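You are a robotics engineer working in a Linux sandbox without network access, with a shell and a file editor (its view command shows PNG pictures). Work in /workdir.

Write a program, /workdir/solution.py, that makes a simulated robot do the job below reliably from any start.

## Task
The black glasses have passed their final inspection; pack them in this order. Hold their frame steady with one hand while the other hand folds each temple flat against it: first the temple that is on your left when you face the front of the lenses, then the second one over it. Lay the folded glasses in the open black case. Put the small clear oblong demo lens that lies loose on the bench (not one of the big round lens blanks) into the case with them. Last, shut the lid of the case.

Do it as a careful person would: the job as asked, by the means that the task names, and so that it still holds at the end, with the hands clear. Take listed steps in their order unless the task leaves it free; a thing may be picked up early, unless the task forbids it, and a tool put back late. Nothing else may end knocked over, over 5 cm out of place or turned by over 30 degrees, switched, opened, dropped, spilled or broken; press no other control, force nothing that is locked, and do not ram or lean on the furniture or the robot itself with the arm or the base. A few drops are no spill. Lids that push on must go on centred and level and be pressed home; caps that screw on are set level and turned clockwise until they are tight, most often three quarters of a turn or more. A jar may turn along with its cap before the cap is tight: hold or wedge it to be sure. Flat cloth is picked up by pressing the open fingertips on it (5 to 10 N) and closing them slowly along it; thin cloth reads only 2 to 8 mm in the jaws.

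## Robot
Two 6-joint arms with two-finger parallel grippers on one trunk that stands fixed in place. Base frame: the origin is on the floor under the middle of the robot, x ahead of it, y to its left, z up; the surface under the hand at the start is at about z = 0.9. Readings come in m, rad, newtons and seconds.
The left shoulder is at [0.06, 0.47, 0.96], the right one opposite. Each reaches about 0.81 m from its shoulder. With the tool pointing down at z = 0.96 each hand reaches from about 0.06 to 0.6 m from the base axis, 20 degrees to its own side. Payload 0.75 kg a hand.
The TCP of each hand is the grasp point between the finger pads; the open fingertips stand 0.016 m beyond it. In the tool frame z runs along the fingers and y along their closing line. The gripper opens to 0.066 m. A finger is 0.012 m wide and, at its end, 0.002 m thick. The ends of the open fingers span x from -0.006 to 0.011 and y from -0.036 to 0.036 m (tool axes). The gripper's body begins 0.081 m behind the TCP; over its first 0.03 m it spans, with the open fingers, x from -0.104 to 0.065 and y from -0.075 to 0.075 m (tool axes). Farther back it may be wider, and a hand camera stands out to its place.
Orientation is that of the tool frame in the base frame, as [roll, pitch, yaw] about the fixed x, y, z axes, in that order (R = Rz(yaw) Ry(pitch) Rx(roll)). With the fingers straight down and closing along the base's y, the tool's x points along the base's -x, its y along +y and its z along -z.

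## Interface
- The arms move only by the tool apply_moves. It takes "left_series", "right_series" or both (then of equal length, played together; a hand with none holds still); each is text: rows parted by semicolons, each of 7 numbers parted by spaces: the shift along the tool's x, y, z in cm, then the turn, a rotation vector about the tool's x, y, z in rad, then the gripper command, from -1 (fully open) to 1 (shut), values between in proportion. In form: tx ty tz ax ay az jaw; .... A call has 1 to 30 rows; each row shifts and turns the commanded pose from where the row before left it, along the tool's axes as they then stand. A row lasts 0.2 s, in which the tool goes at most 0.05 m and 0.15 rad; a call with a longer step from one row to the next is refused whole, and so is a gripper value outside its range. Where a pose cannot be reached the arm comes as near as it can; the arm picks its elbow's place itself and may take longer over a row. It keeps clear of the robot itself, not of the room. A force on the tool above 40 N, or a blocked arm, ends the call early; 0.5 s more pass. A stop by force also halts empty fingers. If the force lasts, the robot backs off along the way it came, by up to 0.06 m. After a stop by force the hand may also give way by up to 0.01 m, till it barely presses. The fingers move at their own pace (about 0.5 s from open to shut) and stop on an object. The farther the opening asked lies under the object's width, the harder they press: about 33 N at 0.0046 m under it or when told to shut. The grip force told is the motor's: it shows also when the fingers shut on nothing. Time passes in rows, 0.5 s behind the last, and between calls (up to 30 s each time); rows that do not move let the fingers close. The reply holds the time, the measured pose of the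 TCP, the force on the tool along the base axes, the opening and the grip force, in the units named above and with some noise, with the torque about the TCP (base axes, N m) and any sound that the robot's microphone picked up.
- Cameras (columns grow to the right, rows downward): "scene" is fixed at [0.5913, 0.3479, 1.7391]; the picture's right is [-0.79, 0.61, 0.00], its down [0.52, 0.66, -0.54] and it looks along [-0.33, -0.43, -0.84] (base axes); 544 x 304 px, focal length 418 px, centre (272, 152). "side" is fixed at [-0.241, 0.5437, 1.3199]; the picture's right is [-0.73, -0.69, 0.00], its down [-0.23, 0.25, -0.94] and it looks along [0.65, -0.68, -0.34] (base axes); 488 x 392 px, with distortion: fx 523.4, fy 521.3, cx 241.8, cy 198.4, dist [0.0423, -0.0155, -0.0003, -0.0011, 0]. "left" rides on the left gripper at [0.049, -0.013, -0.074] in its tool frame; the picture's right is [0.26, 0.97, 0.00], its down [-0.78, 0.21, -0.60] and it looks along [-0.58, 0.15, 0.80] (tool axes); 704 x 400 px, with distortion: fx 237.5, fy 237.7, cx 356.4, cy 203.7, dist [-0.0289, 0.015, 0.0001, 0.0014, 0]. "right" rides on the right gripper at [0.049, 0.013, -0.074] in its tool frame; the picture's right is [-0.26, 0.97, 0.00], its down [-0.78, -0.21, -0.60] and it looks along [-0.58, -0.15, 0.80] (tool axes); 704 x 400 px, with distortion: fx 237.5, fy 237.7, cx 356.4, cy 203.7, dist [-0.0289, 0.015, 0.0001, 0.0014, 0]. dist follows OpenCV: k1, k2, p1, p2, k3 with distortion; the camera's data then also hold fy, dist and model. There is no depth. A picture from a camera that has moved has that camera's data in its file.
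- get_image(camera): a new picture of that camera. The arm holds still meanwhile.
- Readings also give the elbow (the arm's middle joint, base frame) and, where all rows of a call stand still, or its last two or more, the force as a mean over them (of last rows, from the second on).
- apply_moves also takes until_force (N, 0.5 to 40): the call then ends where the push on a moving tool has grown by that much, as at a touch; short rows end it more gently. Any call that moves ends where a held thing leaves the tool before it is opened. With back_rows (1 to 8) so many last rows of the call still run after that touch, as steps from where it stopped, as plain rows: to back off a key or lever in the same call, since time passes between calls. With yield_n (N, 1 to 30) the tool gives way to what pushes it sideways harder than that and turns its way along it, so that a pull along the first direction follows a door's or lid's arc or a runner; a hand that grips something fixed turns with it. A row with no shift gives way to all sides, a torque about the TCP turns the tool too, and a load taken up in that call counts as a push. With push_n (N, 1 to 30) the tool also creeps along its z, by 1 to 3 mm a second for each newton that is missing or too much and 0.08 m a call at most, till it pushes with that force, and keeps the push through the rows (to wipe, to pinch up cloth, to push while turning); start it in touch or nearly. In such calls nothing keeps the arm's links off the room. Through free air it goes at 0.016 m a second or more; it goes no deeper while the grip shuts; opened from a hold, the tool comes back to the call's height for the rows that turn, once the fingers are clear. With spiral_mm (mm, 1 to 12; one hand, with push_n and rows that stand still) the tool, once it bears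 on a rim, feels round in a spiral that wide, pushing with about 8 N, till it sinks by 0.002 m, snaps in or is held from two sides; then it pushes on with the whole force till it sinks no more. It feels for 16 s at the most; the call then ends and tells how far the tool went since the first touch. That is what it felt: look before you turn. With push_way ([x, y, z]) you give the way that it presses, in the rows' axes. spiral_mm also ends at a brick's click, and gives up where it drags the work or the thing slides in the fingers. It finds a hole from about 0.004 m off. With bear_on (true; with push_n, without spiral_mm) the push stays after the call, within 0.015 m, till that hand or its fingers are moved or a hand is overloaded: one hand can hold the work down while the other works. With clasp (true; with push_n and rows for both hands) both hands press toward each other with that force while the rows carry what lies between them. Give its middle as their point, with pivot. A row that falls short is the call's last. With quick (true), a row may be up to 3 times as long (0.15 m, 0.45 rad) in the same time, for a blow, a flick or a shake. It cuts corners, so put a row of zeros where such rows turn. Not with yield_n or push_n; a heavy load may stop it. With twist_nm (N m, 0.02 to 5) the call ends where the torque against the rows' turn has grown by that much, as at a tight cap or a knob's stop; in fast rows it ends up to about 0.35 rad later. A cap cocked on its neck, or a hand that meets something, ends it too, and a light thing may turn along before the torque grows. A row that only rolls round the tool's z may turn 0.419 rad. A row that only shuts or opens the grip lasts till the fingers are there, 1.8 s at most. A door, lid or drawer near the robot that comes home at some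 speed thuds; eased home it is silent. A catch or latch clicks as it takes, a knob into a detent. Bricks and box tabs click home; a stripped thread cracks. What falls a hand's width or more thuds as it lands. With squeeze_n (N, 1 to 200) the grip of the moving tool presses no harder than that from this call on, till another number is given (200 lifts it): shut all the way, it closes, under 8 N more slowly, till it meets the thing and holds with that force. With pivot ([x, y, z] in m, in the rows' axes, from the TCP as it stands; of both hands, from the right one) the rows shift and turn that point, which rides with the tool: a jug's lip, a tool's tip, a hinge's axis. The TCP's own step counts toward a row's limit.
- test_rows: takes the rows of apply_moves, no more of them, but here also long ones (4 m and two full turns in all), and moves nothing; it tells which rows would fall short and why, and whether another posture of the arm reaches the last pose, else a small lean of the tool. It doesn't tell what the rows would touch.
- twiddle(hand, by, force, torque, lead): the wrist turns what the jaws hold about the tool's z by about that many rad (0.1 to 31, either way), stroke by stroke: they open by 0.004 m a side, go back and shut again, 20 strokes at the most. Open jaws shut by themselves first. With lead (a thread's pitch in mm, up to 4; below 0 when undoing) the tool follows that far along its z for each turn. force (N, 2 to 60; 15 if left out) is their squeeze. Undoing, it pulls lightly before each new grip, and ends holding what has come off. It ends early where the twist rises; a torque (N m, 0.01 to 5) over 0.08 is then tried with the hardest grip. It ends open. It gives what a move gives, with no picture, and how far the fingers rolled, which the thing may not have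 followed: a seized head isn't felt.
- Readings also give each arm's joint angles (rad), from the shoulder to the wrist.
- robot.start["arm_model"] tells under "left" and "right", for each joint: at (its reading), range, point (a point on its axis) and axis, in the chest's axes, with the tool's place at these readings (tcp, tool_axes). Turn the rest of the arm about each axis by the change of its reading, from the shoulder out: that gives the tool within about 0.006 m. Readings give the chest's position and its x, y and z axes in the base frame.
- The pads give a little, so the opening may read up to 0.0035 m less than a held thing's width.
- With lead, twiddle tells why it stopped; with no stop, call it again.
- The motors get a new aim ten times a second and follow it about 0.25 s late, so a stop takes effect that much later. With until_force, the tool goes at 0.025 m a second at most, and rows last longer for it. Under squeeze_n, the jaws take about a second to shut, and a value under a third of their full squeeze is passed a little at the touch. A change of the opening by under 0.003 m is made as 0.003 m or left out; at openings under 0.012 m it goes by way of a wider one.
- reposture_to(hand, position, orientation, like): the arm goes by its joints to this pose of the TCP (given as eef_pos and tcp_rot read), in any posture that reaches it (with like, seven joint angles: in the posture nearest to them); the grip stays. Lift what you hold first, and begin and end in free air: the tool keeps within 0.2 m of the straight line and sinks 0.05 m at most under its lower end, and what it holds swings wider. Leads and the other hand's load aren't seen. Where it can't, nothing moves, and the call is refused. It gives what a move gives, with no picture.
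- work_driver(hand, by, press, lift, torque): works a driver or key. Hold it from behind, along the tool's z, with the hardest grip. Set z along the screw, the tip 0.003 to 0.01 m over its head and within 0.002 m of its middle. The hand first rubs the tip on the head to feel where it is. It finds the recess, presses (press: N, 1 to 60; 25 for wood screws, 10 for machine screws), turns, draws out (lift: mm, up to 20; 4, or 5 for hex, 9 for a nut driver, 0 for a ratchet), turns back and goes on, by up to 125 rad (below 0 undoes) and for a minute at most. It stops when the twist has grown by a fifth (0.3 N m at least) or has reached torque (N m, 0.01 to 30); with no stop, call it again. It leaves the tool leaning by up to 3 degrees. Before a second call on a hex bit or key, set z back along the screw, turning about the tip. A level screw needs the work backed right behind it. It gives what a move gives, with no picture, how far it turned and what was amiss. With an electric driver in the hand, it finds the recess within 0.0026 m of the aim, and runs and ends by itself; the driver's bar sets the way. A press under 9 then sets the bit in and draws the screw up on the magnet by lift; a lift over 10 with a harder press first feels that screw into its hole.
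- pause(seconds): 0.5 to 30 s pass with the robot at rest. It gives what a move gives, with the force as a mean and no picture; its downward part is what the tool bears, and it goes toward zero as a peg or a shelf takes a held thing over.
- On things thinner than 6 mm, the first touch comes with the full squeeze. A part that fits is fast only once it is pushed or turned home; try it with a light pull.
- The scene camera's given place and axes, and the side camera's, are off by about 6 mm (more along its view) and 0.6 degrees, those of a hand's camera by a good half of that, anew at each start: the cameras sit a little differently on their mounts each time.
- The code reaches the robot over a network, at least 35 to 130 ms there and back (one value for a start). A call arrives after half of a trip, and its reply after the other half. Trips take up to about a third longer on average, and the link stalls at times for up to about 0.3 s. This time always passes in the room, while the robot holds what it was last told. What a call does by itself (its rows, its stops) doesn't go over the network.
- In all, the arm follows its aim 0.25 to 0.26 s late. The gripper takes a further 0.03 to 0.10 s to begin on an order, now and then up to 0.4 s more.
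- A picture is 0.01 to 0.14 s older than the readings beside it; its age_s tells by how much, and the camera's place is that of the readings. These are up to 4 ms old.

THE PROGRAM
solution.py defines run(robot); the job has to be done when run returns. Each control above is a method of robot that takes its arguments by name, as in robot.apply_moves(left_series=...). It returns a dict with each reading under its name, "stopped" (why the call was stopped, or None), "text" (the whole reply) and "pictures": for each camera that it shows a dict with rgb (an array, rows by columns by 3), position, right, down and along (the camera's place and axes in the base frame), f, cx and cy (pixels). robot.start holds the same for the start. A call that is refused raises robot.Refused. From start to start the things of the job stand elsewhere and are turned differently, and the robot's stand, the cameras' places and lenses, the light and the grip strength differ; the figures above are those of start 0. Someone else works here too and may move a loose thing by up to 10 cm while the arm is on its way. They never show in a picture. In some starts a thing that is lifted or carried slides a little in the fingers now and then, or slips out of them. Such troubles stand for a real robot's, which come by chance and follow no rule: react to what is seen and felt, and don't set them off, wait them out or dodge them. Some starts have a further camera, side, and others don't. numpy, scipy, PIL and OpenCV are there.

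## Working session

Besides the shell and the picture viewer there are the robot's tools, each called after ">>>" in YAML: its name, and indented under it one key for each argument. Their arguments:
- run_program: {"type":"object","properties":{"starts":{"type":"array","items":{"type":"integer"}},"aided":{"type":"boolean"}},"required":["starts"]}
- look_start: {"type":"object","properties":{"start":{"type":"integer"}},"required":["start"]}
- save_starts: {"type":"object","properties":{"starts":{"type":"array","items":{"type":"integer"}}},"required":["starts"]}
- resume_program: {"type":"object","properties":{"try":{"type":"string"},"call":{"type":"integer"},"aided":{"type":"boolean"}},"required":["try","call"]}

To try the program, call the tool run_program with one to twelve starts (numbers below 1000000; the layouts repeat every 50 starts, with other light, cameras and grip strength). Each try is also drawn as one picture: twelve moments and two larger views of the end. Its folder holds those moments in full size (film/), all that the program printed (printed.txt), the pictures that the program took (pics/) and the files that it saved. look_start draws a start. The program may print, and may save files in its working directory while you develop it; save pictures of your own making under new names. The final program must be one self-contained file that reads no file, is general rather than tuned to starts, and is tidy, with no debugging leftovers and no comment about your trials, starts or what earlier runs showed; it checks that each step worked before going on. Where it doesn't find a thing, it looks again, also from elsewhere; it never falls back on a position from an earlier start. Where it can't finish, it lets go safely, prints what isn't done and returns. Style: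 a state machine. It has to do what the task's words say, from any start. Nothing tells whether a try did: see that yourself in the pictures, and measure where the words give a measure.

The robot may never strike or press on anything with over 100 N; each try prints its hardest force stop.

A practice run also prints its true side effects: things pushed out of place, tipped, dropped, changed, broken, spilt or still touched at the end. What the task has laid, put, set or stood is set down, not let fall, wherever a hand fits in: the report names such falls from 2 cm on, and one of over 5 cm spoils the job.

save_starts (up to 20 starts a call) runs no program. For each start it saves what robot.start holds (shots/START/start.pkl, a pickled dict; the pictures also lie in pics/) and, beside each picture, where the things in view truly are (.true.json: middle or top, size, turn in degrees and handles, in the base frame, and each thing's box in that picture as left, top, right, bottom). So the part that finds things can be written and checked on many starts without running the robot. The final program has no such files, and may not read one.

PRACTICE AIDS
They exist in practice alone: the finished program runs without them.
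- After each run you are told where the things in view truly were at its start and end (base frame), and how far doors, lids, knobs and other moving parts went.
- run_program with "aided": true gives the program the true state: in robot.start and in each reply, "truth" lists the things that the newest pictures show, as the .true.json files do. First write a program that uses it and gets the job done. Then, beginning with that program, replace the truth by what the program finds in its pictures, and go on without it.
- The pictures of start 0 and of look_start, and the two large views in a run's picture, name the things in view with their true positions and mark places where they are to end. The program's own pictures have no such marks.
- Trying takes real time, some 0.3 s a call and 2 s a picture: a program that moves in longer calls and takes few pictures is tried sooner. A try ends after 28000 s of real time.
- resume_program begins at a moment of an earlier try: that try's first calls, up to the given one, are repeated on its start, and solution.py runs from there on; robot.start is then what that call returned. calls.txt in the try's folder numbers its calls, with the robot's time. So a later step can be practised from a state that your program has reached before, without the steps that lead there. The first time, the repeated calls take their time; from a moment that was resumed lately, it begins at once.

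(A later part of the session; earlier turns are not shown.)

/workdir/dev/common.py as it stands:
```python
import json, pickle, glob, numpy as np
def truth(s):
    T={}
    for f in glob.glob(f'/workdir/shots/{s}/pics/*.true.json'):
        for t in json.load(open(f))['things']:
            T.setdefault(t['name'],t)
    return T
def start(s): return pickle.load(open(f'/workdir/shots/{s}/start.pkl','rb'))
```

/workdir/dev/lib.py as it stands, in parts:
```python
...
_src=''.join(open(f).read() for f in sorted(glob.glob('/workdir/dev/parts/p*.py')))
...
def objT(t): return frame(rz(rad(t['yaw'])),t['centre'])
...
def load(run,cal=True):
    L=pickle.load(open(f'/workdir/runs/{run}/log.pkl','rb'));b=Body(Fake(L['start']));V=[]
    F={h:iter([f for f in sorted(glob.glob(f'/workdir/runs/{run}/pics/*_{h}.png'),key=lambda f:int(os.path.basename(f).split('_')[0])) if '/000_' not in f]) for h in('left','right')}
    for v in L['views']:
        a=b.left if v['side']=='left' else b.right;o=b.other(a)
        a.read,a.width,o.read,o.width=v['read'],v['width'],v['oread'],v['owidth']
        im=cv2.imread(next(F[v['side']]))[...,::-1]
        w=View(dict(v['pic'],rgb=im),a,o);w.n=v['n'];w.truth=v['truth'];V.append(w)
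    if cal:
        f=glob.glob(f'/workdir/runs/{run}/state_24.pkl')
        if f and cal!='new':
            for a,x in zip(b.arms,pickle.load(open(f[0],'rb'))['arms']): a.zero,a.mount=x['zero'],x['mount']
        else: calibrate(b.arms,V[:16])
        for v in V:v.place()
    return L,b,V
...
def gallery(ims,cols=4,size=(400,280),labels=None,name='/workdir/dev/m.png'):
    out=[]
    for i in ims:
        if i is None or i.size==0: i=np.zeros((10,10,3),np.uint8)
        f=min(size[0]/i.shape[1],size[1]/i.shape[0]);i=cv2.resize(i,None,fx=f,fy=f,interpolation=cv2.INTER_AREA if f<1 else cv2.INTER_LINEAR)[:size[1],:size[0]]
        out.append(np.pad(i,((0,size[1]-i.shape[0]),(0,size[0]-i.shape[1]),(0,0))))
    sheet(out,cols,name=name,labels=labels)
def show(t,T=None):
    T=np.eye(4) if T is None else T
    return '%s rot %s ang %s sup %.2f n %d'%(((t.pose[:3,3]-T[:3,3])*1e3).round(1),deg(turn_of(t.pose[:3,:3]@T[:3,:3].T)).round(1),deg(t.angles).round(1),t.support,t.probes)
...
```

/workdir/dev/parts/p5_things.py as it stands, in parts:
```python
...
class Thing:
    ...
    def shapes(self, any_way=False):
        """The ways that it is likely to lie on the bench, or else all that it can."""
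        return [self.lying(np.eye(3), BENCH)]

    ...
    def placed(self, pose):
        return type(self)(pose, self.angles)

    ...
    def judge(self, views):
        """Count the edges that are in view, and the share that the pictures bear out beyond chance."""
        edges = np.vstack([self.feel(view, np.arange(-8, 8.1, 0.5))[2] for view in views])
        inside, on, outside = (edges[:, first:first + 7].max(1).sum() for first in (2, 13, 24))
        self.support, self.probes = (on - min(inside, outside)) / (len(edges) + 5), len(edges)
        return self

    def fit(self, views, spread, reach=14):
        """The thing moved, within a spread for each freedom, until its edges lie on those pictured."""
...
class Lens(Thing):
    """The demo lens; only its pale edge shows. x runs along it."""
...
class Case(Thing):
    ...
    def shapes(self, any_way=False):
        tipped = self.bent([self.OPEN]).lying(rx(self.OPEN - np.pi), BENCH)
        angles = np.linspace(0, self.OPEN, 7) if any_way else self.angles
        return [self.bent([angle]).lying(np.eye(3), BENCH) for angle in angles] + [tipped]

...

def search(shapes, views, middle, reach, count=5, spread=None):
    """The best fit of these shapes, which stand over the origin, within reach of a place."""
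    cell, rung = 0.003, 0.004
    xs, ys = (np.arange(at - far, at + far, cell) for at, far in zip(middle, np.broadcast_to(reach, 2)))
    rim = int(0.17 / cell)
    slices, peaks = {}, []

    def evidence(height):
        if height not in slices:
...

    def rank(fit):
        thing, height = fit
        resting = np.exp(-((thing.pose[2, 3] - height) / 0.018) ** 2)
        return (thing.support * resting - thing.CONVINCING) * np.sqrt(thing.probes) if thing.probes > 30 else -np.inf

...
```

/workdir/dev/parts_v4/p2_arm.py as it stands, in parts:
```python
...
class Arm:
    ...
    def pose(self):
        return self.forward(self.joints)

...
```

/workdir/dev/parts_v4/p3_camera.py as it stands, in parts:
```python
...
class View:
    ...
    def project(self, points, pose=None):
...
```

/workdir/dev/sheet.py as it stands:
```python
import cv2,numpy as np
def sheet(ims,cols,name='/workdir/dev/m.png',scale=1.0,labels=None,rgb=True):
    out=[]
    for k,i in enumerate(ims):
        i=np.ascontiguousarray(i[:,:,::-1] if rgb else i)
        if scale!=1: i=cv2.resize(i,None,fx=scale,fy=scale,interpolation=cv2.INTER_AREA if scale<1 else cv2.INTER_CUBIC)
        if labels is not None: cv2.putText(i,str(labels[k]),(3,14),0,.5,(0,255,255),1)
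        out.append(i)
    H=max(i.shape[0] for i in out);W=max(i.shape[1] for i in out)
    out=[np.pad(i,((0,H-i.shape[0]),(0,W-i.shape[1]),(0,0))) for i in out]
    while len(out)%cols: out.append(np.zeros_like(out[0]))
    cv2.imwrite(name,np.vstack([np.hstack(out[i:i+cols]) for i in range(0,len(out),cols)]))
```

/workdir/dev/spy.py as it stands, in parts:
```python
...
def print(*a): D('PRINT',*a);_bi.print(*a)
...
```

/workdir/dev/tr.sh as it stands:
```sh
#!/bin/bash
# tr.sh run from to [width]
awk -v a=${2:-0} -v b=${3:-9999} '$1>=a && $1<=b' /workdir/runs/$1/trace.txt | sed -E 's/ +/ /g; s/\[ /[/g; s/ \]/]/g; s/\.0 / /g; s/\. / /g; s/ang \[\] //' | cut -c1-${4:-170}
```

```bash
cd /workdir; dev/tr.sh 028_start51 0 24 150 | head -5; dev/tr.sh 028_start51 34 45 150 | cut -c1-130;  dev/tr.sh 028_start51 85 185 130 | grep -v temple | head -14; echo; dev/tr.sh 028_start50 100 225 150 | grep -v "RECOVER" | cut -c1-125; echo; grep -E "^ +[0-9]+ +[0-9]+ [A-Z_]+ cpu" runs/028_start57/trace.txt | sed -E 's/ +/ /g; s/cpu.*case/case/'
```

```text
 0 0 SURVEY cpu 1 | sses [390 -67 918] y-120 t0 l 0 r 0 lens [471 -276 902] y-161 t0 case [468 256 915] y142 t0 b 138.0
 24 22 found Case [470.3 253.5 915.5] rot [0.1 0.1 142.] ang [138.8] sup 0.71/780
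 24 22 found Glasses [392.4 -69.7 917.9] rot [0.7 0.2 -119.9] ang [0.6 0.4] sup 0.86/1929
 24 22 found Lens [359.2 253.8 902.7] rot [0 -0.2 88.8] sup 0.26/386
 24 22 edge 0.34
 34 60 track Glasses [393 -70.1 917.7] rot [0.4 0.7 -120.] ang [0.5 0.4] sup 0.74/152 newest 0.74/152
 37 63 track Glasses [393 -70.1 917.3] rot [0.2 0.9 -120.] ang [0.4 0.2] sup 0.71/293 newest 0.65/141
 40 66 grasp right 0.0073
 42 68 load Glasses [-31.8 -4.2 18.3] rot [180 0 5.] ang [0.4 0.2] sup 0.01/60 w 0.0073 err [1 -4 -2.] tilt 1/1
 42 68 SET_DOWN cpu 19 | sses [391 -67 950] y-119 t1 l 0 r 0.2 lens [471 -276 902] y-161 t0 case [468 256 915] y142 t0 b 138.0
 44 70 load Glasses [-35.1 -5.4 8.6] rot [-179.7 -2.7 4.4] ang [0.4 -0.1] sup 0.57/63 w 0.0073 err [3 -2 8.] tilt 7/10
 91 151 STOW_GLASSES cpu 31 | sses [431 67 967] y155 t37 l 89 r 85.2 lens [471 -276 902] y-161 t0 case [468 256 915] y142 t0 b 138
 97 167 track Case [469.8 252.9 915.2] rot [0.1 -0.1 142.] ang [138.7] sup 0.65/281 newest 0.61/139
 97 167 load Glasses [37.8 -4.2 18.3] rot [180 0 -5.] ang [88.5 85.] sup 0.47/49 w 0.0073 err [3 -3 -1.] tilt 13/12
 99 172 load Glasses [37.8 -4.2 18.3] rot [180 0 -5.] ang [88.5 85.] sup 0.48/49 w 0.0073 err [1 -1 -1.] tilt 10/8
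 99 172 track Case [471.4 253.7 916.8] rot [0.2 0.2 142.1] ang [139.] sup 0.59/79 newest 0.59/79
 102 175 load Glasses [37.8 -4.2 18.3] rot [180 0 -5.] ang [88.5 85.] sup 0.43/49 w 0.0073 err [1 -1 -0.] tilt 10/8
 102 175 track Case [471.2 254.2 916.6] rot [0.3 0.4 142.4] ang [138.8] sup 0.67/132 newest 0.75/53
 112 191 track Case [470.2 253.1 915.4] rot [0.1 0.2 142.1] ang [138.7] sup 0.70/421 newest 0.57/96
 112 191 packed Glasses [-3.7 9 6.4] rot [-1 0.5 -179.2] ang [88.5 85.] 0.63
 112 191 TAKE_LENS cpu 32 | sses [466 246 921] y-37 t0 l 89 r 85.2 lens [471 -276 902] y-161 t0 case [468 256 915] y142 t0 b 138.0
 112 191 errand left lean 20 
 114 195 lose Lens [529.4 257.1 927.] rot [38.9 -3.6 140.4] sup 0.50/118 not seen in place
 114 195 PRINT TAKE_LENS: lost track of the demo lens: not seen in place
 114 195 RECOVER cpu 32 | sses [466 246 921] y-37 t0 l 89 r 85.2 lens [471 -276 902] y-161 t0 case [468 256 915] y142 t0 b 138.0

 100 166 grasp right 0.0313
 102 167 load Lens [3 0 14.1] rot [180 0 180.] sup 0.78/54 w 0.0310 err [4 2 1.] tilt 1/0
 102 167 SET_DOWN cpu 29 | sses [430 151 921] y45 t0 l 89 r 85.2 lens [364 -275 933] y-154 t1 case [422 156 915] y46 t0 b 138
 104 170 load Lens [3 0 14.1] rot [180 0 180.] sup 0.86/54 w 0.0310 err [0 1 1.] tilt 3/4
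 106 172 load Lens [3 0 14.1] rot [180 0 180.] sup 0.77/54 w 0.0310 err [0 2 1.] tilt 1/0
 115 181 track Lens [329.6 -0.6 902.4] rot [0.2 0.1 19.7] sup 0.89/80 newest 0.89/80
 115 181 TAKE_LENS cpu 29 | sses [430 151 921] y45 t0 l 89 r 85.2 lens [329 -2 902] y-161 t0 case [422 156 915] y46 t0 b 138.
 115 181 errand left lean 10 
 118 188 track Lens [329 4 902.7] rot [0.4 0 19.4] sup 0.88/80 newest 0.88/80
 120 190 lose Lens [342.7 -53.3 903.2] rot [-0 0.1 -159.5] sup 0.75/80 seen elsewhere
 120 190 PRINT TAKE_LENS: lost track of the demo lens: seen elsewhere
 127 205 found Lens [343.7 -58.5 903.3] rot [-0.1 0.1 -159.8] sup 0.74/240
 127 205 TAKE_LENS cpu 29 | sses [430 151 921] y45 t0 l 89 r 85.2 lens [342 -60 902] y-160 t0 case [422 156 915] y46 t0 b 138
 127 205 errand right lean 0 Lens [330 -0 902.5] rot [0 0 -160.] sup 0.00/0
 130 218 track Lens [343.3 -58.6 902.3] rot [-0 0.1 -159.4] sup 0.85/80 newest 0.85/80
 132 219 track Lens [343.1 -58.7 902.2] rot [0 -0 -159.2] sup 0.91/160 newest 0.92/80
 136 226 grasp right 0.0313
 138 227 load Lens [3 0 14.1] rot [180 0 180.] sup 0.80/54 w 0.0310 err [1 1 1.] tilt 1/0
 138 227 SET_DOWN cpu 30 | sses [430 151 921] y45 t0 l 89 r 85.2 lens [344 -61 933] y-160 t1 case [422 156 915] y46 t0 b 138.
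 140 229 load Lens [3 0 14.1] rot [180 0 180.] sup 0.74/54 w 0.0310 err [1 0 1.] tilt 3/4
 147 235 load Lens [3 0 14.1] rot [180 0 180.] sup 0.80/54 w 0.0310 err [1 1 2.] tilt 1/0
 155 243 track Lens [330.9 -0.7 902.5] rot [0.1 0.3 -158.9] sup 0.93/80 newest 0.93/80
 155 243 TAKE_LENS cpu 30 | sses [430 151 921] y45 t0 l 89 r 85.2 lens [330 -2 902] y-160 t0 case [422 156 915] y46 t0 b 138.
 155 243 errand left lean 10 
 158 253 track Lens [330.9 4.4 902.5] rot [-0.1 0.4 -159.2] sup 0.91/80 newest 0.91/80
 160 254 track Lens [330.8 4.4 902.5] rot [-0.4 0.5 -159.] sup 0.90/160 newest 0.86/80
 165 264 PRINT TAKE_LENS: the grip has missed: the fingers stopped 0 mm apart
 166 265 TAKE_LENS cpu 31 | sses [430 151 921] y45 t0 l 89 r 85.2 lens [330 -19 902] y-158 t0 case [422 156 915] y46 t0 b 138
 166 265 errand left lean 10 
 168 267 lose Lens [330.2 -12.6 903.] rot [-0.1 -0 -157.5] sup 0.86/80 seen elsewhere
 168 267 PRINT TAKE_LENS: lost track of the demo lens: seen elsewhere
 174 276 found Lens [330.7 -13.3 902.1] rot [-0.4 -0.2 22.7] sup 0.67/240
 174 276 TAKE_LENS cpu 31 | sses [430 151 921] y45 t0 l 89 r 85.2 lens [330 -19 902] y-158 t0 case [422 156 915] y46 t0 b 138
 174 276 errand left lean 10 
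 176 279 track Lens [330.5 -12.7 902.3] rot [-0.2 -0.2 22.8] sup 0.88/80 newest 0.88/80
 178 281 track Lens [330.5 -12.5 902.1] rot [0.1 -0.4 22.9] sup 0.91/160 newest 0.88/80
 183 291 PRINT TAKE_LENS: the grip has missed: the fingers stopped 0 mm apart
 184 292 TAKE_LENS cpu 31 | sses [430 151 921] y45 t0 l 89 r 85.2 lens [335 -36 902] y-157 t0 case [422 156 915] y46 t0 b 138
 184 292 errand left lean 0 
 186 294 lose Lens [336.2 -30.1 902.7] rot [-0.1 0 -157.1] sup 0.88/80 seen elsewhere
 186 294 PRINT TAKE_LENS: lost track of the demo lens: seen elsewhere
 193 309 found Lens [336.3 -34.6 903.6] rot [-0 -0 23.1] sup 0.73/240
 193 309 TAKE_LENS cpu 32 | sses [430 151 921] y45 t0 l 89 r 85.2 lens [335 -36 902] y-157 t0 case [422 156 915] y46 t0 b 138
 193 309 errand right lean 0 Lens [330 -0 902.5] rot [0 0 20.] sup 0.00/0
 195 313 track Lens [336.6 -34.6 902.5] rot [0 -0 23.4] sup 0.89/80 newest 0.89/80
 197 315 track Lens [336.6 -34.6 901.8] rot [0.1 -0.3 23.4] sup 0.91/160 newest 0.88/80
 203 323 grasp right 0.0313
 205 324 load Lens [3 0 14.1] rot [180 0 180.] sup 0.41/54 w 0.0310 err [1 2 1.] tilt 0/1
 205 324 SET_DOWN cpu 33 | sses [430 151 921] y45 t0 l 89 r 85.2 lens [336 -37 935] y-158 t0 case [422 156 915] y46 t0 b 138.
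 207 326 load Lens [3 0 14.1] rot [180 0 180.] sup 0.48/54 w 0.0310 err [1 2 2.] tilt 3/4
 210 328 load Lens [3.5 0.1 15.9] rot [178.6 0.4 179.2] sup 0.87/60 w 0.0310 err [1 1 0.] tilt 1/1
 215 334 track Lens [330.9 -0.6 902.5] rot [0.5 0 19.5] sup 0.92/80 newest 0.92/80
 215 334 TAKE_LENS cpu 33 | sses [430 151 921] y45 t0 l 89 r 85.2 lens [330 -2 902] y-161 t0 case [422 156 915] y46 t0 b 138.
 215 334 errand left lean 0 
 218 341 track Lens [330.5 4.1 902.8] rot [0.6 -0.1 19.2] sup 0.90/80 newest 0.90/80
 221 344 track Lens [330.4 4.3 903.] rot [0.9 -0.2 19.2] sup 0.91/160 newest 0.87/80

 0 0 SURVEY case [442 151 915] y-171.0 t0 b 138.0
 24 21 TAKE_GLASSES case [442 151 915] y-171.0 t0 b 138.0
 35 60 FOLD_FIRST case [442 151 915] y-171.0 t0 b 138.0
 52 86 FOLD_SECOND case [447 186 915] y164.0 t0 b 138.0
 65 116 STOW_GLASSES case [447 186 915] y164.0 t0 b 138.0
 71 132 RECOVER case [447 186 915] y164.0 t0 b 138.0
 78 140 STOW_GLASSES case [447 186 915] y164.0 t0 b 138.0
 98 178 TAKE_LENS case [447 186 915] y164.0 t0 b 138.0
 113 198 SET_DOWN case [447 186 915] y164.0 t0 b 138.0
 124 210 TAKE_LENS case [447 186 915] y164.0 t0 b 138.0
 138 229 STOW_LENS case [447 186 915] y164.0 t0 b 138.0
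 157 254 RAISE_LID case [447 186 915] y164.0 t0 b 138.0
 176 289 SHUT_LID case [445 195 915] y164.0 t0 b 73.0
 194 325 FINISH case [445 195 915] y164.0 t0 b 0.2
```

```bash
cd /workdir; dev/tr.sh 028_start57 35 52 260 | sed -E 's/Glasses.*ang/ang/; s/lens \[[^]]*\] y[-0-9]* t0//'; cd dev; python3 - <<'E'
import pickle,numpy as np
L=pickle.load(open('/workdir/runs/028_start57/log.pkl','rb'))
for n,name,k,r,T in L['log']:
    if 35<=n<=46: print(n,name,'%.0f'%r['time_s'],np.round(r['left_eef_pos'],3),np.round(r['right_eef_pos'],3),T['glasses case']['centre'],T['glasses case']['yaw'])
E
cat > t_x.py <<'E'
from lib import *
L,b,V=load('028_start51')
T=[t for t in L['start']['truth'] if t['name']=='demo lens'][0];lens=Lens(objT(T));lens.pose[:3,3]+=[.002,-.002,0]
f=lens.fit(V[:16],Lens.RESTING);print(show(f))
ims=[];lab=[]
for v in V[:16]:
    j=f.placed(f.pose).judge([v])
    if j.probes>10:
        c=v.project(f.pose[:3,3]).astype(int);ims.append(v.rgb[max(c[1]-40,0):c[1]+40,max(c[0]-55,0):c[0]+55]);lab.append('%d %s %.2f/%d'%(v.n,v.arm.side,j.support,j.probes))
gallery(ims,4,(330,240),lab)
E
python3 t_x.py;  ./tr.sh 028_start51 24 34 150;./tr.sh 028_start51 114 150 120|head
```

```text
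 35 60 load ang [-0.4 -0.] sup -0.06/46 w 0.0070 err [3 2 -2.] tilt 0/1
 35 60 FOLD_FIRST cpu 23 | sses [317 -81 945] y-45 t0 l 9.6 r 0.1  case [442 151 915] y-171 t0 b 138.0
 38 67 load ang [-0.4 -0.] sup 0.17/46 w 0.0070 err [7 2 -3.] tilt 38/38
 39 67 temple ang [39.5 -0.] sup 0.00/0 | sses [333 58 1002] y155 t38 l 38.2 r -0  case [447 186 915] y164 t0 b 138.0
 41 73 sight off [-5 -2 2.] [1 -0 -0.] [40 -0.]
 46 80 temple ang [78.5 -0.] sup 0.00/0 | sses [333 59 1003] y155 t37 l 78 r -0  case [447 186 915] y164 t0 b 138.0
 48 82 temple ang [88 -0.] sup 0.00/0 | sses [333 59 1004] y155 t37 l 88.2 r -0  case [447 186 915] y164 t0 b 138.0
 50 84 temple ang [89 -0.] sup 0.00/0 | sses [335 61 1003] y154 t37 l 89 r -0  case [447 186 915] y164 t0 b 138.0
 52 86 temple ang [89 -0.] sup 0.00/0 | sses [335 61 1003] y155 t37 l 89 r -0  case [447 186 915] y164 t0 b 138.0
 52 86 FOLD_SECOND cpu 28 | sses [335 61 1003] y155 t37 l 89 r -0  case [447 186 915] y164 t0 b 138.0
[ 472.3 -277.4  902.8] rot [   0.2    0.1 -160.9] ang [] sup 0.58 n 382
 24 22 found Case [470.3 253.5 915.5] rot [0.1 0.1 142.] ang [138.8] sup 0.71/780
 24 22 found Glasses [392.4 -69.7 917.9] rot [0.7 0.2 -119.9] ang [0.6 0.4] sup 0.86/1929
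 24 22 found Lens [359.2 253.8 902.7] rot [0 -0.2 88.8] sup 0.26/386
 24 22 edge 0.34
 24 22 RECOVER cpu 17 | sses [390 -67 918] y-120 t0 l 0 r 0 lens [471 -276 902] y-161 t0 case [468 256 915] y142 t0 b 138.0
 31 52 found Lens [529.4 257.1 927.] rot [38.9 -3.6 140.4] sup 0.50/118
 31 52 TAKE_GLASSES cpu 17 | sses [390 -67 918] y-120 t0 l 0 r 0 lens [471 -276 902] y-161 t0 case [468 256 915] y142 t0 b 138.0
 31 52 errand right lean 0 Glasses [400 -0 918.5] rot [0 0 -100.] ang [0.6 0.4] sup 0.00/0
 34 60 track Glasses [393 -70.1 917.7] rot [0.4 0.7 -120.] ang [0.5 0.4] sup 0.74/152 newest 0.74/152
 114 195 lose Lens [529.4 257.1 927.] rot [38.9 -3.6 140.4] sup 0.50/118 not seen in place
 114 195 PRINT TAKE_LENS: lost track of the demo lens: not seen in place
 114 195 RECOVER cpu 32 | sses [466 246 921] y-37 t0 l 89 r 85.2 lens [471 -276 902] y-161 t0 case [468 256 915] y142 t0
 150 247 found Lens [442.5 296.5 907.4] rot [-0.2 0.1 150.6] sup 0.57/102
 150 247 RAISE_LID cpu 35 | sses [466 246 921] y-37 t0 l 89 r 85.2 lens [471 -276 902] y-161 t0 case [468 256 915] y142 
 150 247 lidgrip goal 76 shift 0.000 phi 45 cant 0Traceback (most recent call last):
  File "<stdin>", line 4, in <module>
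KeyError: 'time_s'
```

View /workdir/dev/m.png

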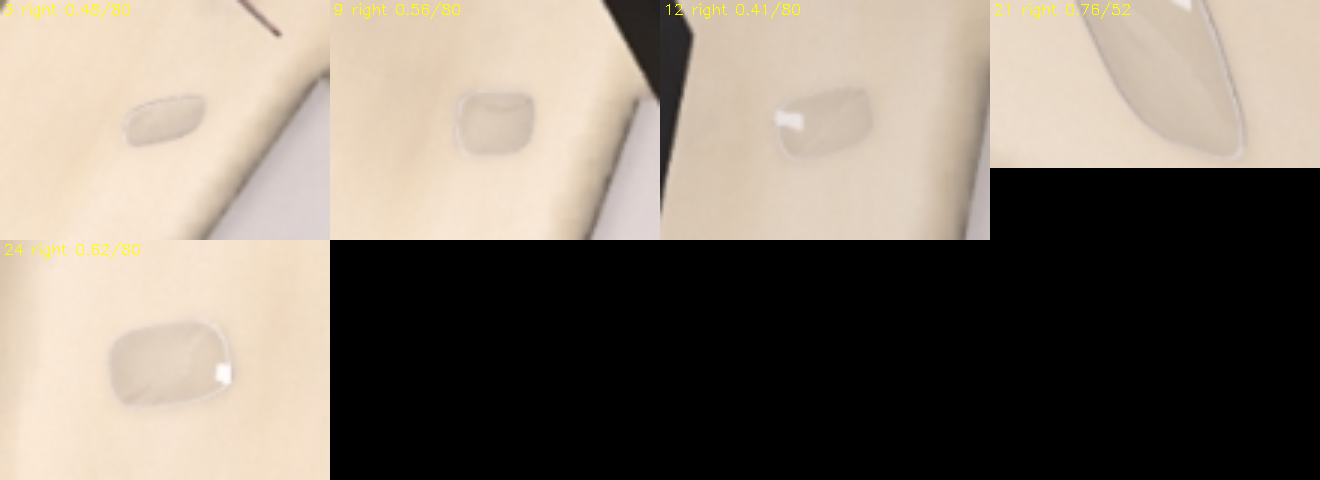

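```bash
cd /workdir/dev; cat t_calls.py; cat t_grips.py | head -30; python3 t_calls.py 028_start57 left 27 38 "glasses case"; python3 t_calls.py 028_start57 right 35 38 "glasses case"; ./tr.sh 028_start57 24 35 140; python3 t_grips.py 024 | tail -70 | cut -c1-150
```

```text
from lib import *
run,side,a,z=sys.argv[1],sys.argv[2],int(sys.argv[3]),int(sys.argv[4])
L=pickle.load(open(f'/workdir/runs/{run}/log.pkl','rb'))
st=sorted(glob.glob(f'/workdir/runs/{run}/state_*.pkl'),key=lambda f:int(f.split('_')[-1][:-4]))[-1];d=pickle.load(open(st,'rb'))
arm=Arm.__new__(Arm);arm.__dict__.update(d['arms'][side=='right'])
for n,name,k,r,T in L['log']:
    if a<=n<=z and name!='get_image':
        arm.take_readings(r);P=arm.pose;t=T.get(sys.argv[5] if sys.argv[5:] else 'demo lens',{})
        print(n,'rows',k.get(side+'_series','').count(';')+1,'tips',(carry(P,TIPS)*1e3).round(1),'z',P[:3,2].round(2),'y',P[:3,1].round(2),'F',r[side+'_force'],'w %.4f g %.0f'%(arm.width,r[side+'_grasp_force']),'elb %.2f'%arm.joints[2],(np.array(t['centre'])*1e3).round(),t['yaw'],t['tilt'])
from lib import *
for run in sorted(glob.glob('/workdir/runs/0[12]*')):
    if not os.path.exists(run+'/log.pkl') or (sys.argv[1:] and os.path.basename(run)<sys.argv[1]): continue
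    L=pickle.load(open(run+'/log.pkl','rb'));S=sorted(glob.glob(run+'/state_*.pkl'),key=lambda f:int(f.split('_')[-1][:-4]))
    if not S: continue
    d=pickle.load(open(S[-1],'rb'));log=L['log']
    for i,(n,name,k,r,T) in enumerate(log):
        if k.get('squeeze_n')==14 and log[i-1][2].get('squeeze_n')!=14 and 'demo lens' in T:
            side='left' if 'left_series' in k else 'right';arm=Arm.__new__(Arm);arm.__dict__.update(d['arms'][side=='right'])
            arm.take_readings(log[i-1][3]);P=arm.pose;t0=log[i-1][4]['demo lens'];t1=log[min(i+1,len(log)-1)][4]['demo lens']
            f=[f for f in L['fits'] if f[0]<n and f[2]=='Lens' and f[1]=='track'][-1];tips=carry(P,TIPS)-f[3][:3,3]
            arm.take_readings(r);t2=carry(arm.pose,TIPS)-f[3][:3,3]
            fw=unit(np.cross(P[:3,1],UP));fw*=np.sign(fw@P[:3,2]+1e-9);mv=(np.array(t1['centre'])-t0['centre'])*1e3
            print(os.path.basename(run),n,side,'lean %2.0f'%deg(np.arccos(-P[2,2])),'cam %s'%('up' if P[2,0]>0 else 'dn'),'along' if abs(P[:3,1]@f[3][:3,0])>.7 else 'cross','tips fw %.1f>%.1f side %.1f z %.1f'%(tips@fw*1e3,t2@fw*1e3,tips@P[:3,1]*1e3,tips[2]*1e3),'Fz',log[i-1][3][side+'_force'][2],'w %.1f'%(r[side+'_gripper_width']*1e3),'moved fw %.0f'%(mv@fw))
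28 rows 4 tips [296.6 -55.4 946.5] z [ 0.13 -0.15 -0.98] y [-0.77 -0.63 -0.  ] F [1.4, -4.4, 5.6] w 0.0339 g 0 elb 0.90 [442. 151. 915.] -171.0 0
29 rows 2 tips [297.8 -58.  948.6] z [ 0.13 -0.15 -0.98] y [-0.77 -0.63 -0.  ] F [-11.6, 25.6, -7.5] w 0.0339 g 0 elb 0.88 [442. 151. 915.] -171.0 0
31 rows 5 tips [301.5 -63.1 919.5] z [ 0.12 -0.16 -0.98] y [-0.78 -0.63  0.01] F [0.3, -4.9, 7.1] w 0.0339 g 0 elb 0.92 [442. 151. 915.] -171.0 0
32 rows 2 tips [301.6 -63.  919. ] z [ 0.12 -0.16 -0.98] y [-0.78 -0.63  0.01] F [-0.4, 2.6, 5.4] w 0.0070 g 33 elb 0.92 [442. 151. 915.] -171.0 0
33 rows 2 tips [301.6 -63.  919. ] z [ 0.12 -0.16 -0.98] y [-0.78 -0.63  0.01] F [-2.1, 2.1, 5.4] w 0.0070 g 33 elb 0.92 [442. 151. 915.] -171.0 0
34 rows 4 tips [298.4 -57.3 945.8] z [ 0.13 -0.15 -0.98] y [-0.77 -0.64 -0.  ] F [1.1, -0.6, -9.1] w 0.0070 g 32 elb 0.89 [442. 151. 915.] -171.0 0
36 rows 30 tips [ 371.2   48.5 1000.3] z [-0.44 -0.45 -0.78] y [ 0.41  0.68 -0.61] F [22.5, -19.2, 4.3] w 0.0070 g 33 elb 0.96 [447. 186. 915.] 164.0 0
37 rows 1 tips [ 371.2   48.6 1000.3] z [-0.44 -0.45 -0.78] y [ 0.41  0.68 -0.61] F [21.6, -18.3, 3.8] w 0.0070 g 33 elb 0.96 [447. 186. 915.] 164.0 0
36 rows 1 tips [ 237.3 -359.4 1073.8] z [-0.    0.01 -1.  ] y [0.   1.   0.01] F [3.2, 1.0, 0.5] w 0.0661 g 0 elb 1.93 [447. 186. 915.] 164.0 0
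37 rows 1 tips [ 237.4 -359.5 1073.7] z [-0.    0.01 -1.  ] y [0.   1.   0.01] F [3.8, 2.3, 1.0] w 0.0661 g 0 elb 1.93 [447. 186. 915.] 164.0 0
 24 21 found Case [446.2 153.2 912.4] rot [-0 -0.3 -170.7] ang [138.] sup 0.73/1290
 24 21 found Glasses [325 -85.8 915.1] rot [0.6 0.1 -45.4] ang [-0.2 -0.] sup 0.86/1385
 24 21 found Lens [371.1 -296.4 900.2] rot [0.1 0.2 -161.9] sup 0.50/346
 24 21 edge 0.25000000000000006
 24 21 TAKE_GLASSES cpu 21 | sses [320 -87 918] y-46 t0 l 0 r 0 lens [366 -296 902] y-163 t0 case [442 151 915] y-171 t0 b 138.0
 24 21 errand left lean 12 
 27 52 track Glasses [325.2 -85.4 916.] rot [0 0.6 -45.7] ang [-0.3 -0.] sup 0.69/98 newest 0.69/98
 30 55 track Glasses [325.1 -85.4 916.4] rot [-0.2 0.6 -45.9] ang [-0.4 -0.] sup 0.69/156 newest 0.64/54
 33 58 grasp left 0.0070
 35 60 load Glasses [34.5 -4.2 25.3] rot [-178.9 -12 -5.1] ang [-0.4 -0.] sup -0.06/46 w 0.0070 err [3 2 -2.] tilt 0/1
 35 60 FOLD_FIRST cpu 23 | sses [317 -81 945] y-45 t0 l 9.6 r 0.1 lens [366 -296 902] y-163 t0 case [442 151 915] y-171 t0 b 138.0
025_start25 128 left lean 21 cam up along tips fw 8.2>8.4 side 0.8 z 0.9 Fz 15.3 w 51.0 moved fw -0
025_start26 129 right lean  1 cam up cross tips fw -0.8>1.3 side -1.2 z -1.5 Fz 19.8 w 31.2 moved fw 1
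025_start26 155 left lean  0 cam up along tips fw 1.1>2.0 side 1.6 z 0.3 Fz 2.0 w 0.0 moved fw -1
025_start26 167 right lean 20 cam up along tips fw 7.0>7.6 side -0.2 z 0.5 Fz 16.1 w 50.6 moved fw 1
025_start26 202 left lean  9 cam dn along tips fw 3.6>3.6 side 0.4 z -0.9 Fz 16.6 w 51.1 moved fw 1
025_start27 109 right lean 31 cam up cross tips fw 7.2>8.4 side -0.3 z 1.0 Fz 9.9 w 31.0 moved fw 1
025_start27 132 left lean 21 cam dn along tips fw 7.6>9.0 side 0.1 z 1.2 Fz 10.7 w 50.9 moved fw 1
025_start28 89 right lean  0 cam dn cross tips fw -0.7>-1.2 side 0.5 z -1.2 Fz 20.5 w 31.3 moved fw -1
025_start28 123 left lean 30 cam dn along tips fw 8.5>10.2 side -1.3 z 2.3 Fz -0.8 w 50.8 moved fw 1
025_start28 144 left lean 30 cam up along tips fw 7.2>8.9 side 0.1 z 0.4 Fz 17.6 w 51.0 moved fw 1
025_start29 119 right lean  1 cam up along tips fw 0.1>0.8 side 0.0 z -1.3 Fz 19.1 w 51.2 moved fw 1
025_start29 142 left lean 10 cam dn along tips fw 3.7>4.5 side -1.2 z -0.9 Fz 10.8 w 51.2 moved fw -2
025_start30 94 right lean  1 cam dn cross tips fw -0.8>-0.2 side 1.5 z -1.0 Fz 18.3 w 31.1 moved fw 1
025_start30 121 left lean 10 cam dn along tips fw 3.7>5.1 side 0.6 z -0.5 Fz 11.7 w 51.0 moved fw -1
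026_start31 112 right lean  1 cam up along tips fw -1.1>-1.9 side -0.2 z -1.7 Fz 20.9 w 51.1 moved fw -0
026_start31 138 left lean 10 cam up along tips fw 2.5>2.4 side -0.8 z -0.3 Fz 12.2 w 51.1 moved fw -3
026_start32 95 right lean  0 cam up cross tips fw 0.4>0.2 side -1.2 z -1.6 Fz 17.3 w 31.4 moved fw -0
026_start32 111 right lean  1 cam dn cross tips fw 2.1>2.2 side 1.0 z -0.8 Fz 18.0 w 31.2 moved fw 1
026_start32 142 left lean 20 cam up along tips fw 6.7>8.0 side -0.3 z 0.4 Fz 8.7 w 51.1 moved fw -0
026_start33 127 right lean  0 cam up along tips fw 0.2>1.4 side -0.2 z -1.5 Fz 16.4 w 51.1 moved fw 0
026_start33 151 left lean  0 cam up along tips fw 0.8>0.8 side 0.8 z -0.8 Fz 17.3 w 51.1 moved fw -1
026_start34 106 right lean 11 cam up along tips fw 3.2>5.7 side 0.8 z -0.3 Fz 17.4 w 51.1 moved fw 2
026_start34 133 left lean 10 cam up along tips fw 2.5>4.2 side 1.3 z -0.7 Fz 18.4 w 51.1 moved fw 1
026_start35 92 right lean  0 cam up cross tips fw -0.9>-0.3 side -1.2 z -1.4 Fz 16.7 w 31.4 moved fw 0
026_start35 114 right lean  0 cam up cross tips fw 0.9>2.2 side -0.2 z -1.2 Fz 14.5 w 31.4 moved fw 0
026_start35 147 left lean 10 cam up along tips fw 4.3>6.0 side -0.7 z -0.6 Fz 16.8 w 51.2 moved fw 2
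026_start37 123 right lean  1 cam dn cross tips fw 1.5>1.7 side -0.4 z -1.2 Fz 18.2 w 31.2 moved fw 0
026_start37 148 left lean  9 cam dn along tips fw 4.3>5.6 side -1.1 z -0.6 Fz 15.9 w 51.2 moved fw 3
026_start38 164 right lean 31 cam dn cross tips fw 8.0>8.8 side -0.0 z 2.5 Fz 12.8 w 31.0 moved fw -0
026_start38 187 left lean 10 cam up along tips fw 3.8>4.6 side -0.2 z -0.4 Fz 15.2 w 51.2 moved fw 0
026_start39 126 right lean  1 cam up cross tips fw 1.5>1.5 side 0.8 z -2.9 Fz 11.0 w 31.3 moved fw -0
026_start39 157 left lean 10 cam up along tips fw 3.1>3.4 side -1.0 z 0.6 Fz 18.5 w 51.1 moved fw -5
027_start14 96 right lean 21 cam up along tips fw 7.8>9.9 side -0.8 z 0.3 Fz 18.1 w 51.2 moved fw 1
027_start14 121 left lean  1 cam up along tips fw -0.2>2.2 side 1.1 z -1.7 Fz 12.7 w 51.2 moved fw 1
027_start18 93 right lean 21 cam dn cross tips fw 8.8>9.5 side 0.9 z 0.9 Fz 11.7 w 31.0 moved fw 0
027_start18 115 left lean 10 cam up along tips fw 2.6>3.2 side -0.2 z -0.9 Fz 15.9 w 51.2 moved fw 0
027_start19 108 right lean  0 cam up along tips fw -1.7>-1.9 side 0.8 z -1.9 Fz 15.7 w 51.2 moved fw 0
027_start19 131 left lean  9 cam dn along tips fw 2.4>1.8 side -1.1 z -0.6 Fz 11.8 w 51.2 moved fw 1
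027_start24 93 right lean  1 cam up along tips fw -0.5>-0.5 side -2.0 z -1.8 Fz 12.0 w 51.2 moved fw -0
027_start24 114 left lean 11 cam up along tips fw 4.1>4.9 side 1.0 z -0.4 Fz 15.9 w 51.2 moved fw 0
027_start27 145 right lean 31 cam up cross tips fw 8.3>8.9 side -1.5 z 0.8 Fz 11.9 w 30.8 moved fw 0
027_start27 171 left lean 20 cam up along tips fw 6.9>9.8 side -0.4 z 0.2 Fz 7.5 w 51.1 moved fw 2
027_start28 89 right lean  0 cam dn cross tips fw 0.3>1.2 side -0.1 z -1.4 Fz 19.9 w 31.3 moved fw 1
027_start28 114 left lean  1 cam up along tips fw -0.1>0.2 side 1.8 z -1.6 Fz 17.7 w 51.2 moved fw 1
027_start37 96 right lean  1 cam dn cross tips fw 0.5>1.3 side 0.9 z -1.1 Fz 19.1 w 31.2 moved fw 1
027_start37 127 left lean  1 cam dn along tips fw 2.0>2.6 side 0.7 z -1.1 Fz 9.5 w 51.2 moved fw 0
027_start38 143 right lean 31 cam dn cross tips fw 9.1>11.6 side -0.1 z 2.6 Fz 8.5 w 30.8 moved fw 1
027_start38 165 left lean 20 cam dn along tips fw 6.4>8.5 side 0.1 z 0.6 Fz 11.9 w 51.4 moved fw 2
028_start50 99 right lean  1 cam dn cross tips fw -0.1>0.4 side 0.2 z -0.4 Fz 20.6 w 31.3 moved fw -0
028_start50 135 right lean  0 cam up cross tips fw -0.0>0.2 side -0.2 z -0.6 Fz 8.5 w 31.3 moved fw 0
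028_start50 163 left lean 10 cam dn along tips fw 4.1>6.5 side -0.2 z -0.7 Fz 14.6 w 0.0 moved fw 16
028_start50 181 left lean 10 cam dn along tips fw 2.3>6.2 side 0.1 z -0.4 Fz 7.5 w 0.0 moved fw 18
028_start50 202 right lean  1 cam dn cross tips fw 0.4>0.8 side 0.7 z -0.3 Fz 16.4 w 31.3 moved fw 0
028_start50 229 left lean  1 cam up along tips fw 0.3>-1.1 side 2.2 z -2.1 Fz 15.9 w 51.2 moved fw -1
028_start52 97 right lean  0 cam dn cross tips fw -0.1>-0.3 side 0.9 z -1.3 Fz 15.9 w 31.3 moved fw -1
028_start52 119 left lean 20 cam dn along tips fw 6.5>6.0 side -1.5 z 0.7 Fz 17.3 w 51.3 moved fw -0
028_start53 88 right lean  0 cam dn cross tips fw 0.9>1.2 side -0.3 z -1.2 Fz 18.9 w 31.2 moved fw 0
028_start53 110 left lean 10 cam up along tips fw 4.7>5.0 side 0.1 z -1.0 Fz 11.1 w 50.8 moved fw 0
028_start54 97 right lean 20 cam up along tips fw 8.7>10.0 side 0.3 z 0.6 Fz 15.4 w 49.8 moved fw 0
028_start54 117 left lean 10 cam up along tips fw 3.5>4.1 side -0.1 z -0.4 Fz 18.9 w 51.0 moved fw -2
028_start55 92 right lean  0 cam up along tips fw -0.7>-0.3 side 1.2 z -1.0 Fz 19.6 w 51.2 moved fw -0
028_start55 115 left lean 20 cam dn along tips fw 7.9>8.8 side 0.8 z 0.3 Fz 12.5 w 51.0 moved fw -0
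028_start56 125 right lean 30 cam up cross tips fw 9.8>10.1 side -0.0 z 1.8 Fz 9.9 w 31.0 moved fw 0
028_start56 153 left lean  1 cam up along tips fw 0.3>1.5 side 0.2 z -1.7 Fz 12.7 w 51.1 moved fw -0
028_start57 110 right lean  0 cam up along tips fw -1.1>-0.8 side -0.4 z -1.2 Fz 21.9 w 51.2 moved fw -0
028_start57 135 left lean  9 cam dn along tips fw 3.5>6.1 side 1.1 z -1.5 Fz 16.3 w 51.2 moved fw 2
028_start60 170 right lean 20 cam dn along tips fw 8.1>8.2 side 0.6 z 0.2 Fz 11.8 w 51.0 moved fw -1
028_start60 194 left lean 30 cam dn along tips fw 5.0>6.7 side -0.7 z 2.4 Fz 17.3 w 51.2 moved fw 1
028_start74 100 right lean  1 cam dn cross tips fw 0.9>2.5 side -0.8 z -0.8 Fz 18.6 w 31.3 moved fw 1
028_start74 123 left lean  1 cam up along tips fw 1.1>1.8 side -1.1 z -1.2 Fz 20.2 w 51.0 moved fw 0
```

View /workdir/runs/028_start57/film.png

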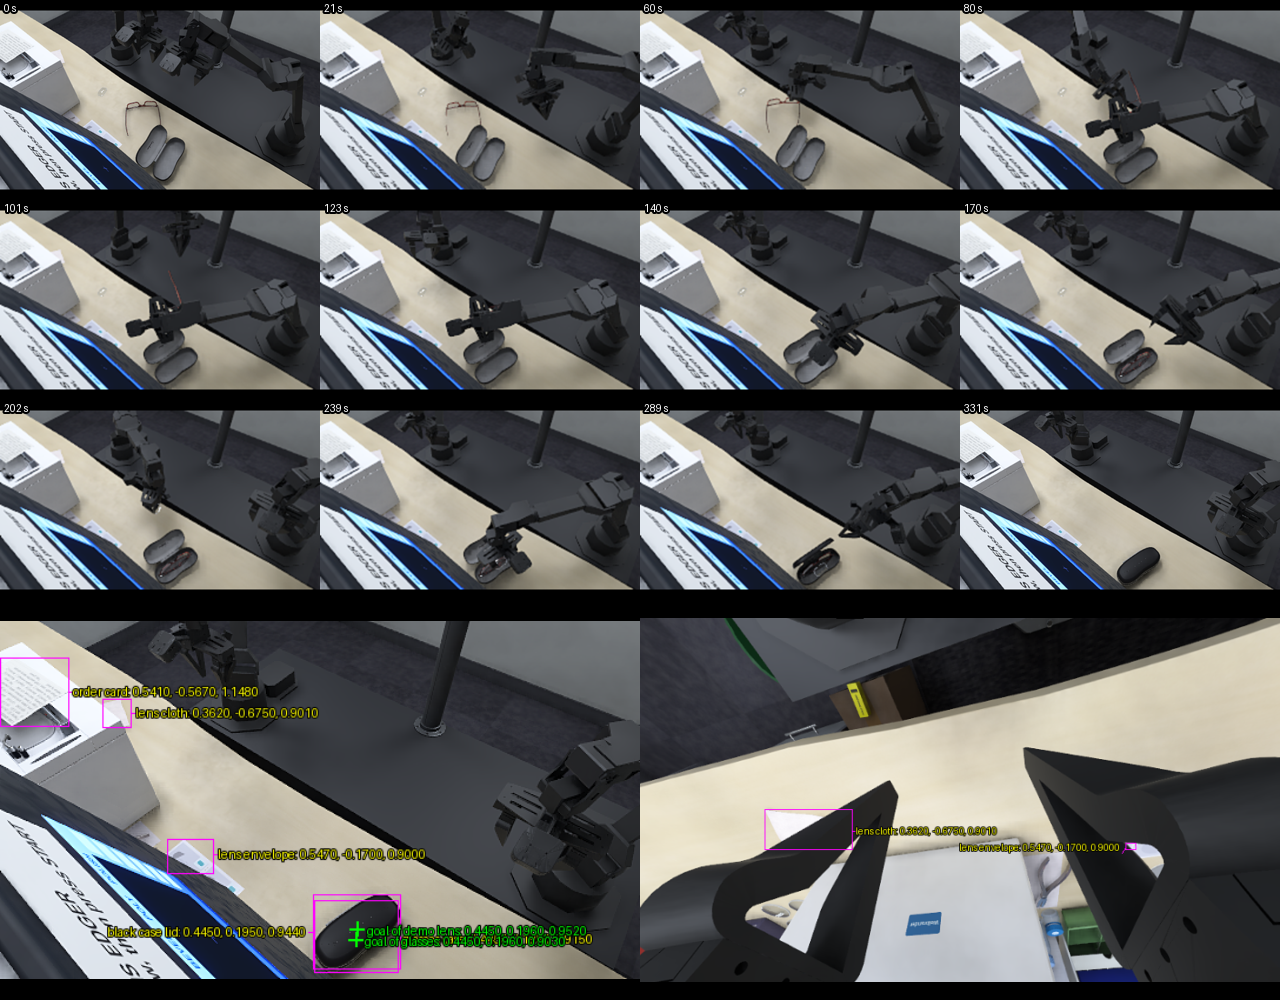

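```bash
cd /workdir/dev; cat > t_lensrank.py <<'E'
from lib import *
import inspect,time
src=_src[_src.index('def search('):_src.index('    def rank(fit):')]+'    return peaks\n'
exec(src.replace('def search(','def peaks_of('),globals())
for run in sorted(os.listdir('/workdir/runs')):
    if not run[:3] in sys.argv[1:] or not os.path.exists(f'/workdir/runs/{run}/state_24.pkl'): continue
    L,b,V=load(run);V=V[:16]
    T=[t for t in L['start']['truth'] if t['name']=='demo lens'][0];true=Lens(objT(T))
    P=peaks_of(Lens(np.eye(4)).shapes(),V,(0.42,0.0),(0.26,0.5),400)
    k=[i for i,p in enumerate(P) if norm(p.pose[:2,3]-true.pose[:2,3])<.012]
    F=[P[i].fit(V,Lens.RESTING,8) for i in k[:3]]
    print(run[1:3],run[9:],k[:3],[round(float(f.support),2) for f in F],end=' | ',flush=True)
E
(python3 t_lensrank.py 024 025 026 > /tmp/a.txt &  python3 t_lensrank.py 027 028 022 > /tmp/b.txt; wait); cat /tmp/a.txt /tmp/b.txt
```

```text
Traceback (most recent call last):
  File "/workdir/dev/t_lensrank.py", line 3, in <module>
    src=_src[_src.index('def search('):_src.index('    def rank(fit):')]+'    return peaks\n'
        ^^^^
NameError: name '_src' is not defined
Traceback (most recent call last):
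  File "/workdir/dev/t_lensrank.py", line 3, in <module>
    src=_src[_src.index('def search('):_src.index('    def rank(fit):')]+'    return peaks\n'
        ^^^^
NameError: name '_src' is not defined
```

```bash
cd /workdir/dev; sed -i 's/^import inspect,time/from lib import _src/' t_lensrank.py; (OMP_NUM_THREADS=1 python3 t_lensrank.py 024 025 026 > /tmp/a.txt &  OMP_NUM_THREADS=1 python3 t_lensrank.py 027 028 022 > /tmp/b.txt; wait); cat /tmp/a.txt /tmp/b.txt
```

```text
24 11 [0, 1, 12] [0.53, 0.53, 0.23] | 24 13 [2, 3, 66] [0.67, 0.67, 0.24] | 24 14 [0, 1, 50] [0.5, 0.5, 0.2] | 24 15 [0, 1, 44] [0.66, 0.66, 0.24] | 24 16 [0, 1, 58] [0.51, 0.51, 0.31] | 24 17 [4, 5, 94] [0.39, 0.39, 0.17] | 24 18 [4, 5] [0.58, 0.58] | 24 19 [0, 1, 2] [0.68, 0.68, 0.68] | 24 20 [0, 1, 8] [0.72, 0.72, 0.3] | 24 21 [0, 1, 34] [0.49, 0.49, 0.19] | 25 22 [0, 1, 8] [0.52, 0.52, 0.52] | 25 23 [0, 1, 60] [0.69, 0.69, 0.28] | 25 24 [0, 1, 118] [0.55, 0.55, 0.22] | 25 25 [0, 1, 36] [0.66, 0.66, 0.25] | 25 26 [0, 1, 14] [0.57, 0.57, 0.2] | 25 27 [0, 1] [0.54, 0.54] | 25 28 [0, 1, 46] [0.77, 0.77, 0.28] | 25 29 [2, 3, 40] [0.55, 0.55, 0.18] | 25 30 [0, 1, 14] [0.62, 0.62, 0.22] | 26 31 [0, 1, 6] [0.81, 0.81, 0.82] | 26 32 [0, 1, 50] [0.67, 0.67, 0.23] | 26 33 [0, 1, 2] [0.57, 0.57, 0.29] | 26 34 [0, 1, 26] [0.53, 0.53, 0.53] | 26 35 [0, 1] [0.49, 0.49] | 26 37 [0, 1, 38] [0.71, 0.71, 0.29] | 26 38 [0, 1, 50] [0.61, 0.61, 0.35] | 26 39 [0, 1, 308] [0.55, 0.55, 0.21] | 22 11 [0, 1, 16] [0.55, 0.55, 0.22] | 22 12 [0, 1, 14] [0.68, 0.68, 0.24] | 22 36 [0, 1, 30] [0.66, 0.66, 0.24] | 22 5 [0, 1, 4] [0.73, 0.73, 0.27] | 22 6 [0, 1, 56] [0.56, 0.56, 0.24] | 22 7 [0, 1, 28] [0.67, 0.67, 0.3] | 22 8 [0, 1, 32] [0.65, 0.65, 0.21] | 22 9 [0, 1, 146] [0.56, 0.56, 0.15] | 27 14 [0, 1, 114] [0.51, 0.51, 0.19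] | 27 18 [10, 11] [0.58, 0.58] | 27 19 [0, 1, 18] [0.66, 0.66, 0.31] | 27 24 [0, 1] [0.56, 0.56] | 27 27 [0, 1] [0.53, 0.53] | 27 28 [0, 1, 10] [0.77, 0.77, 0.78] | 27 37 [0, 1, 30] [0.71, 0.71, 0.28] | 27 38 [0, 1, 46] [0.62, 0.62, 0.22] | 28 50 [6, 7, 76] [0.55, 0.55, 0.24] | 28 51 [20, 21, 34] [0.57, 0.57, 0.35] | 28 52 [0, 1, 12] [0.78, 0.78, 0.3] | 28 53 [0, 1, 56] [0.65, 0.65, 0.25] | 28 54 [0, 1, 20] [0.63, 0.63, 0.24] | 28 55 [0, 1, 8] [0.75, 0.75, 0.75] | 28 56 [0, 1, 62] [0.65, 0.65, 0.21] | 28 57 [0, 1, 34] [0.5, 0.5, 0.23] | 28 60 [4, 5, 10] [0.61, 0.61, 0.61] | 28 74 [0, 1, 76] [0.63, 0.63, 0.25] | 
```

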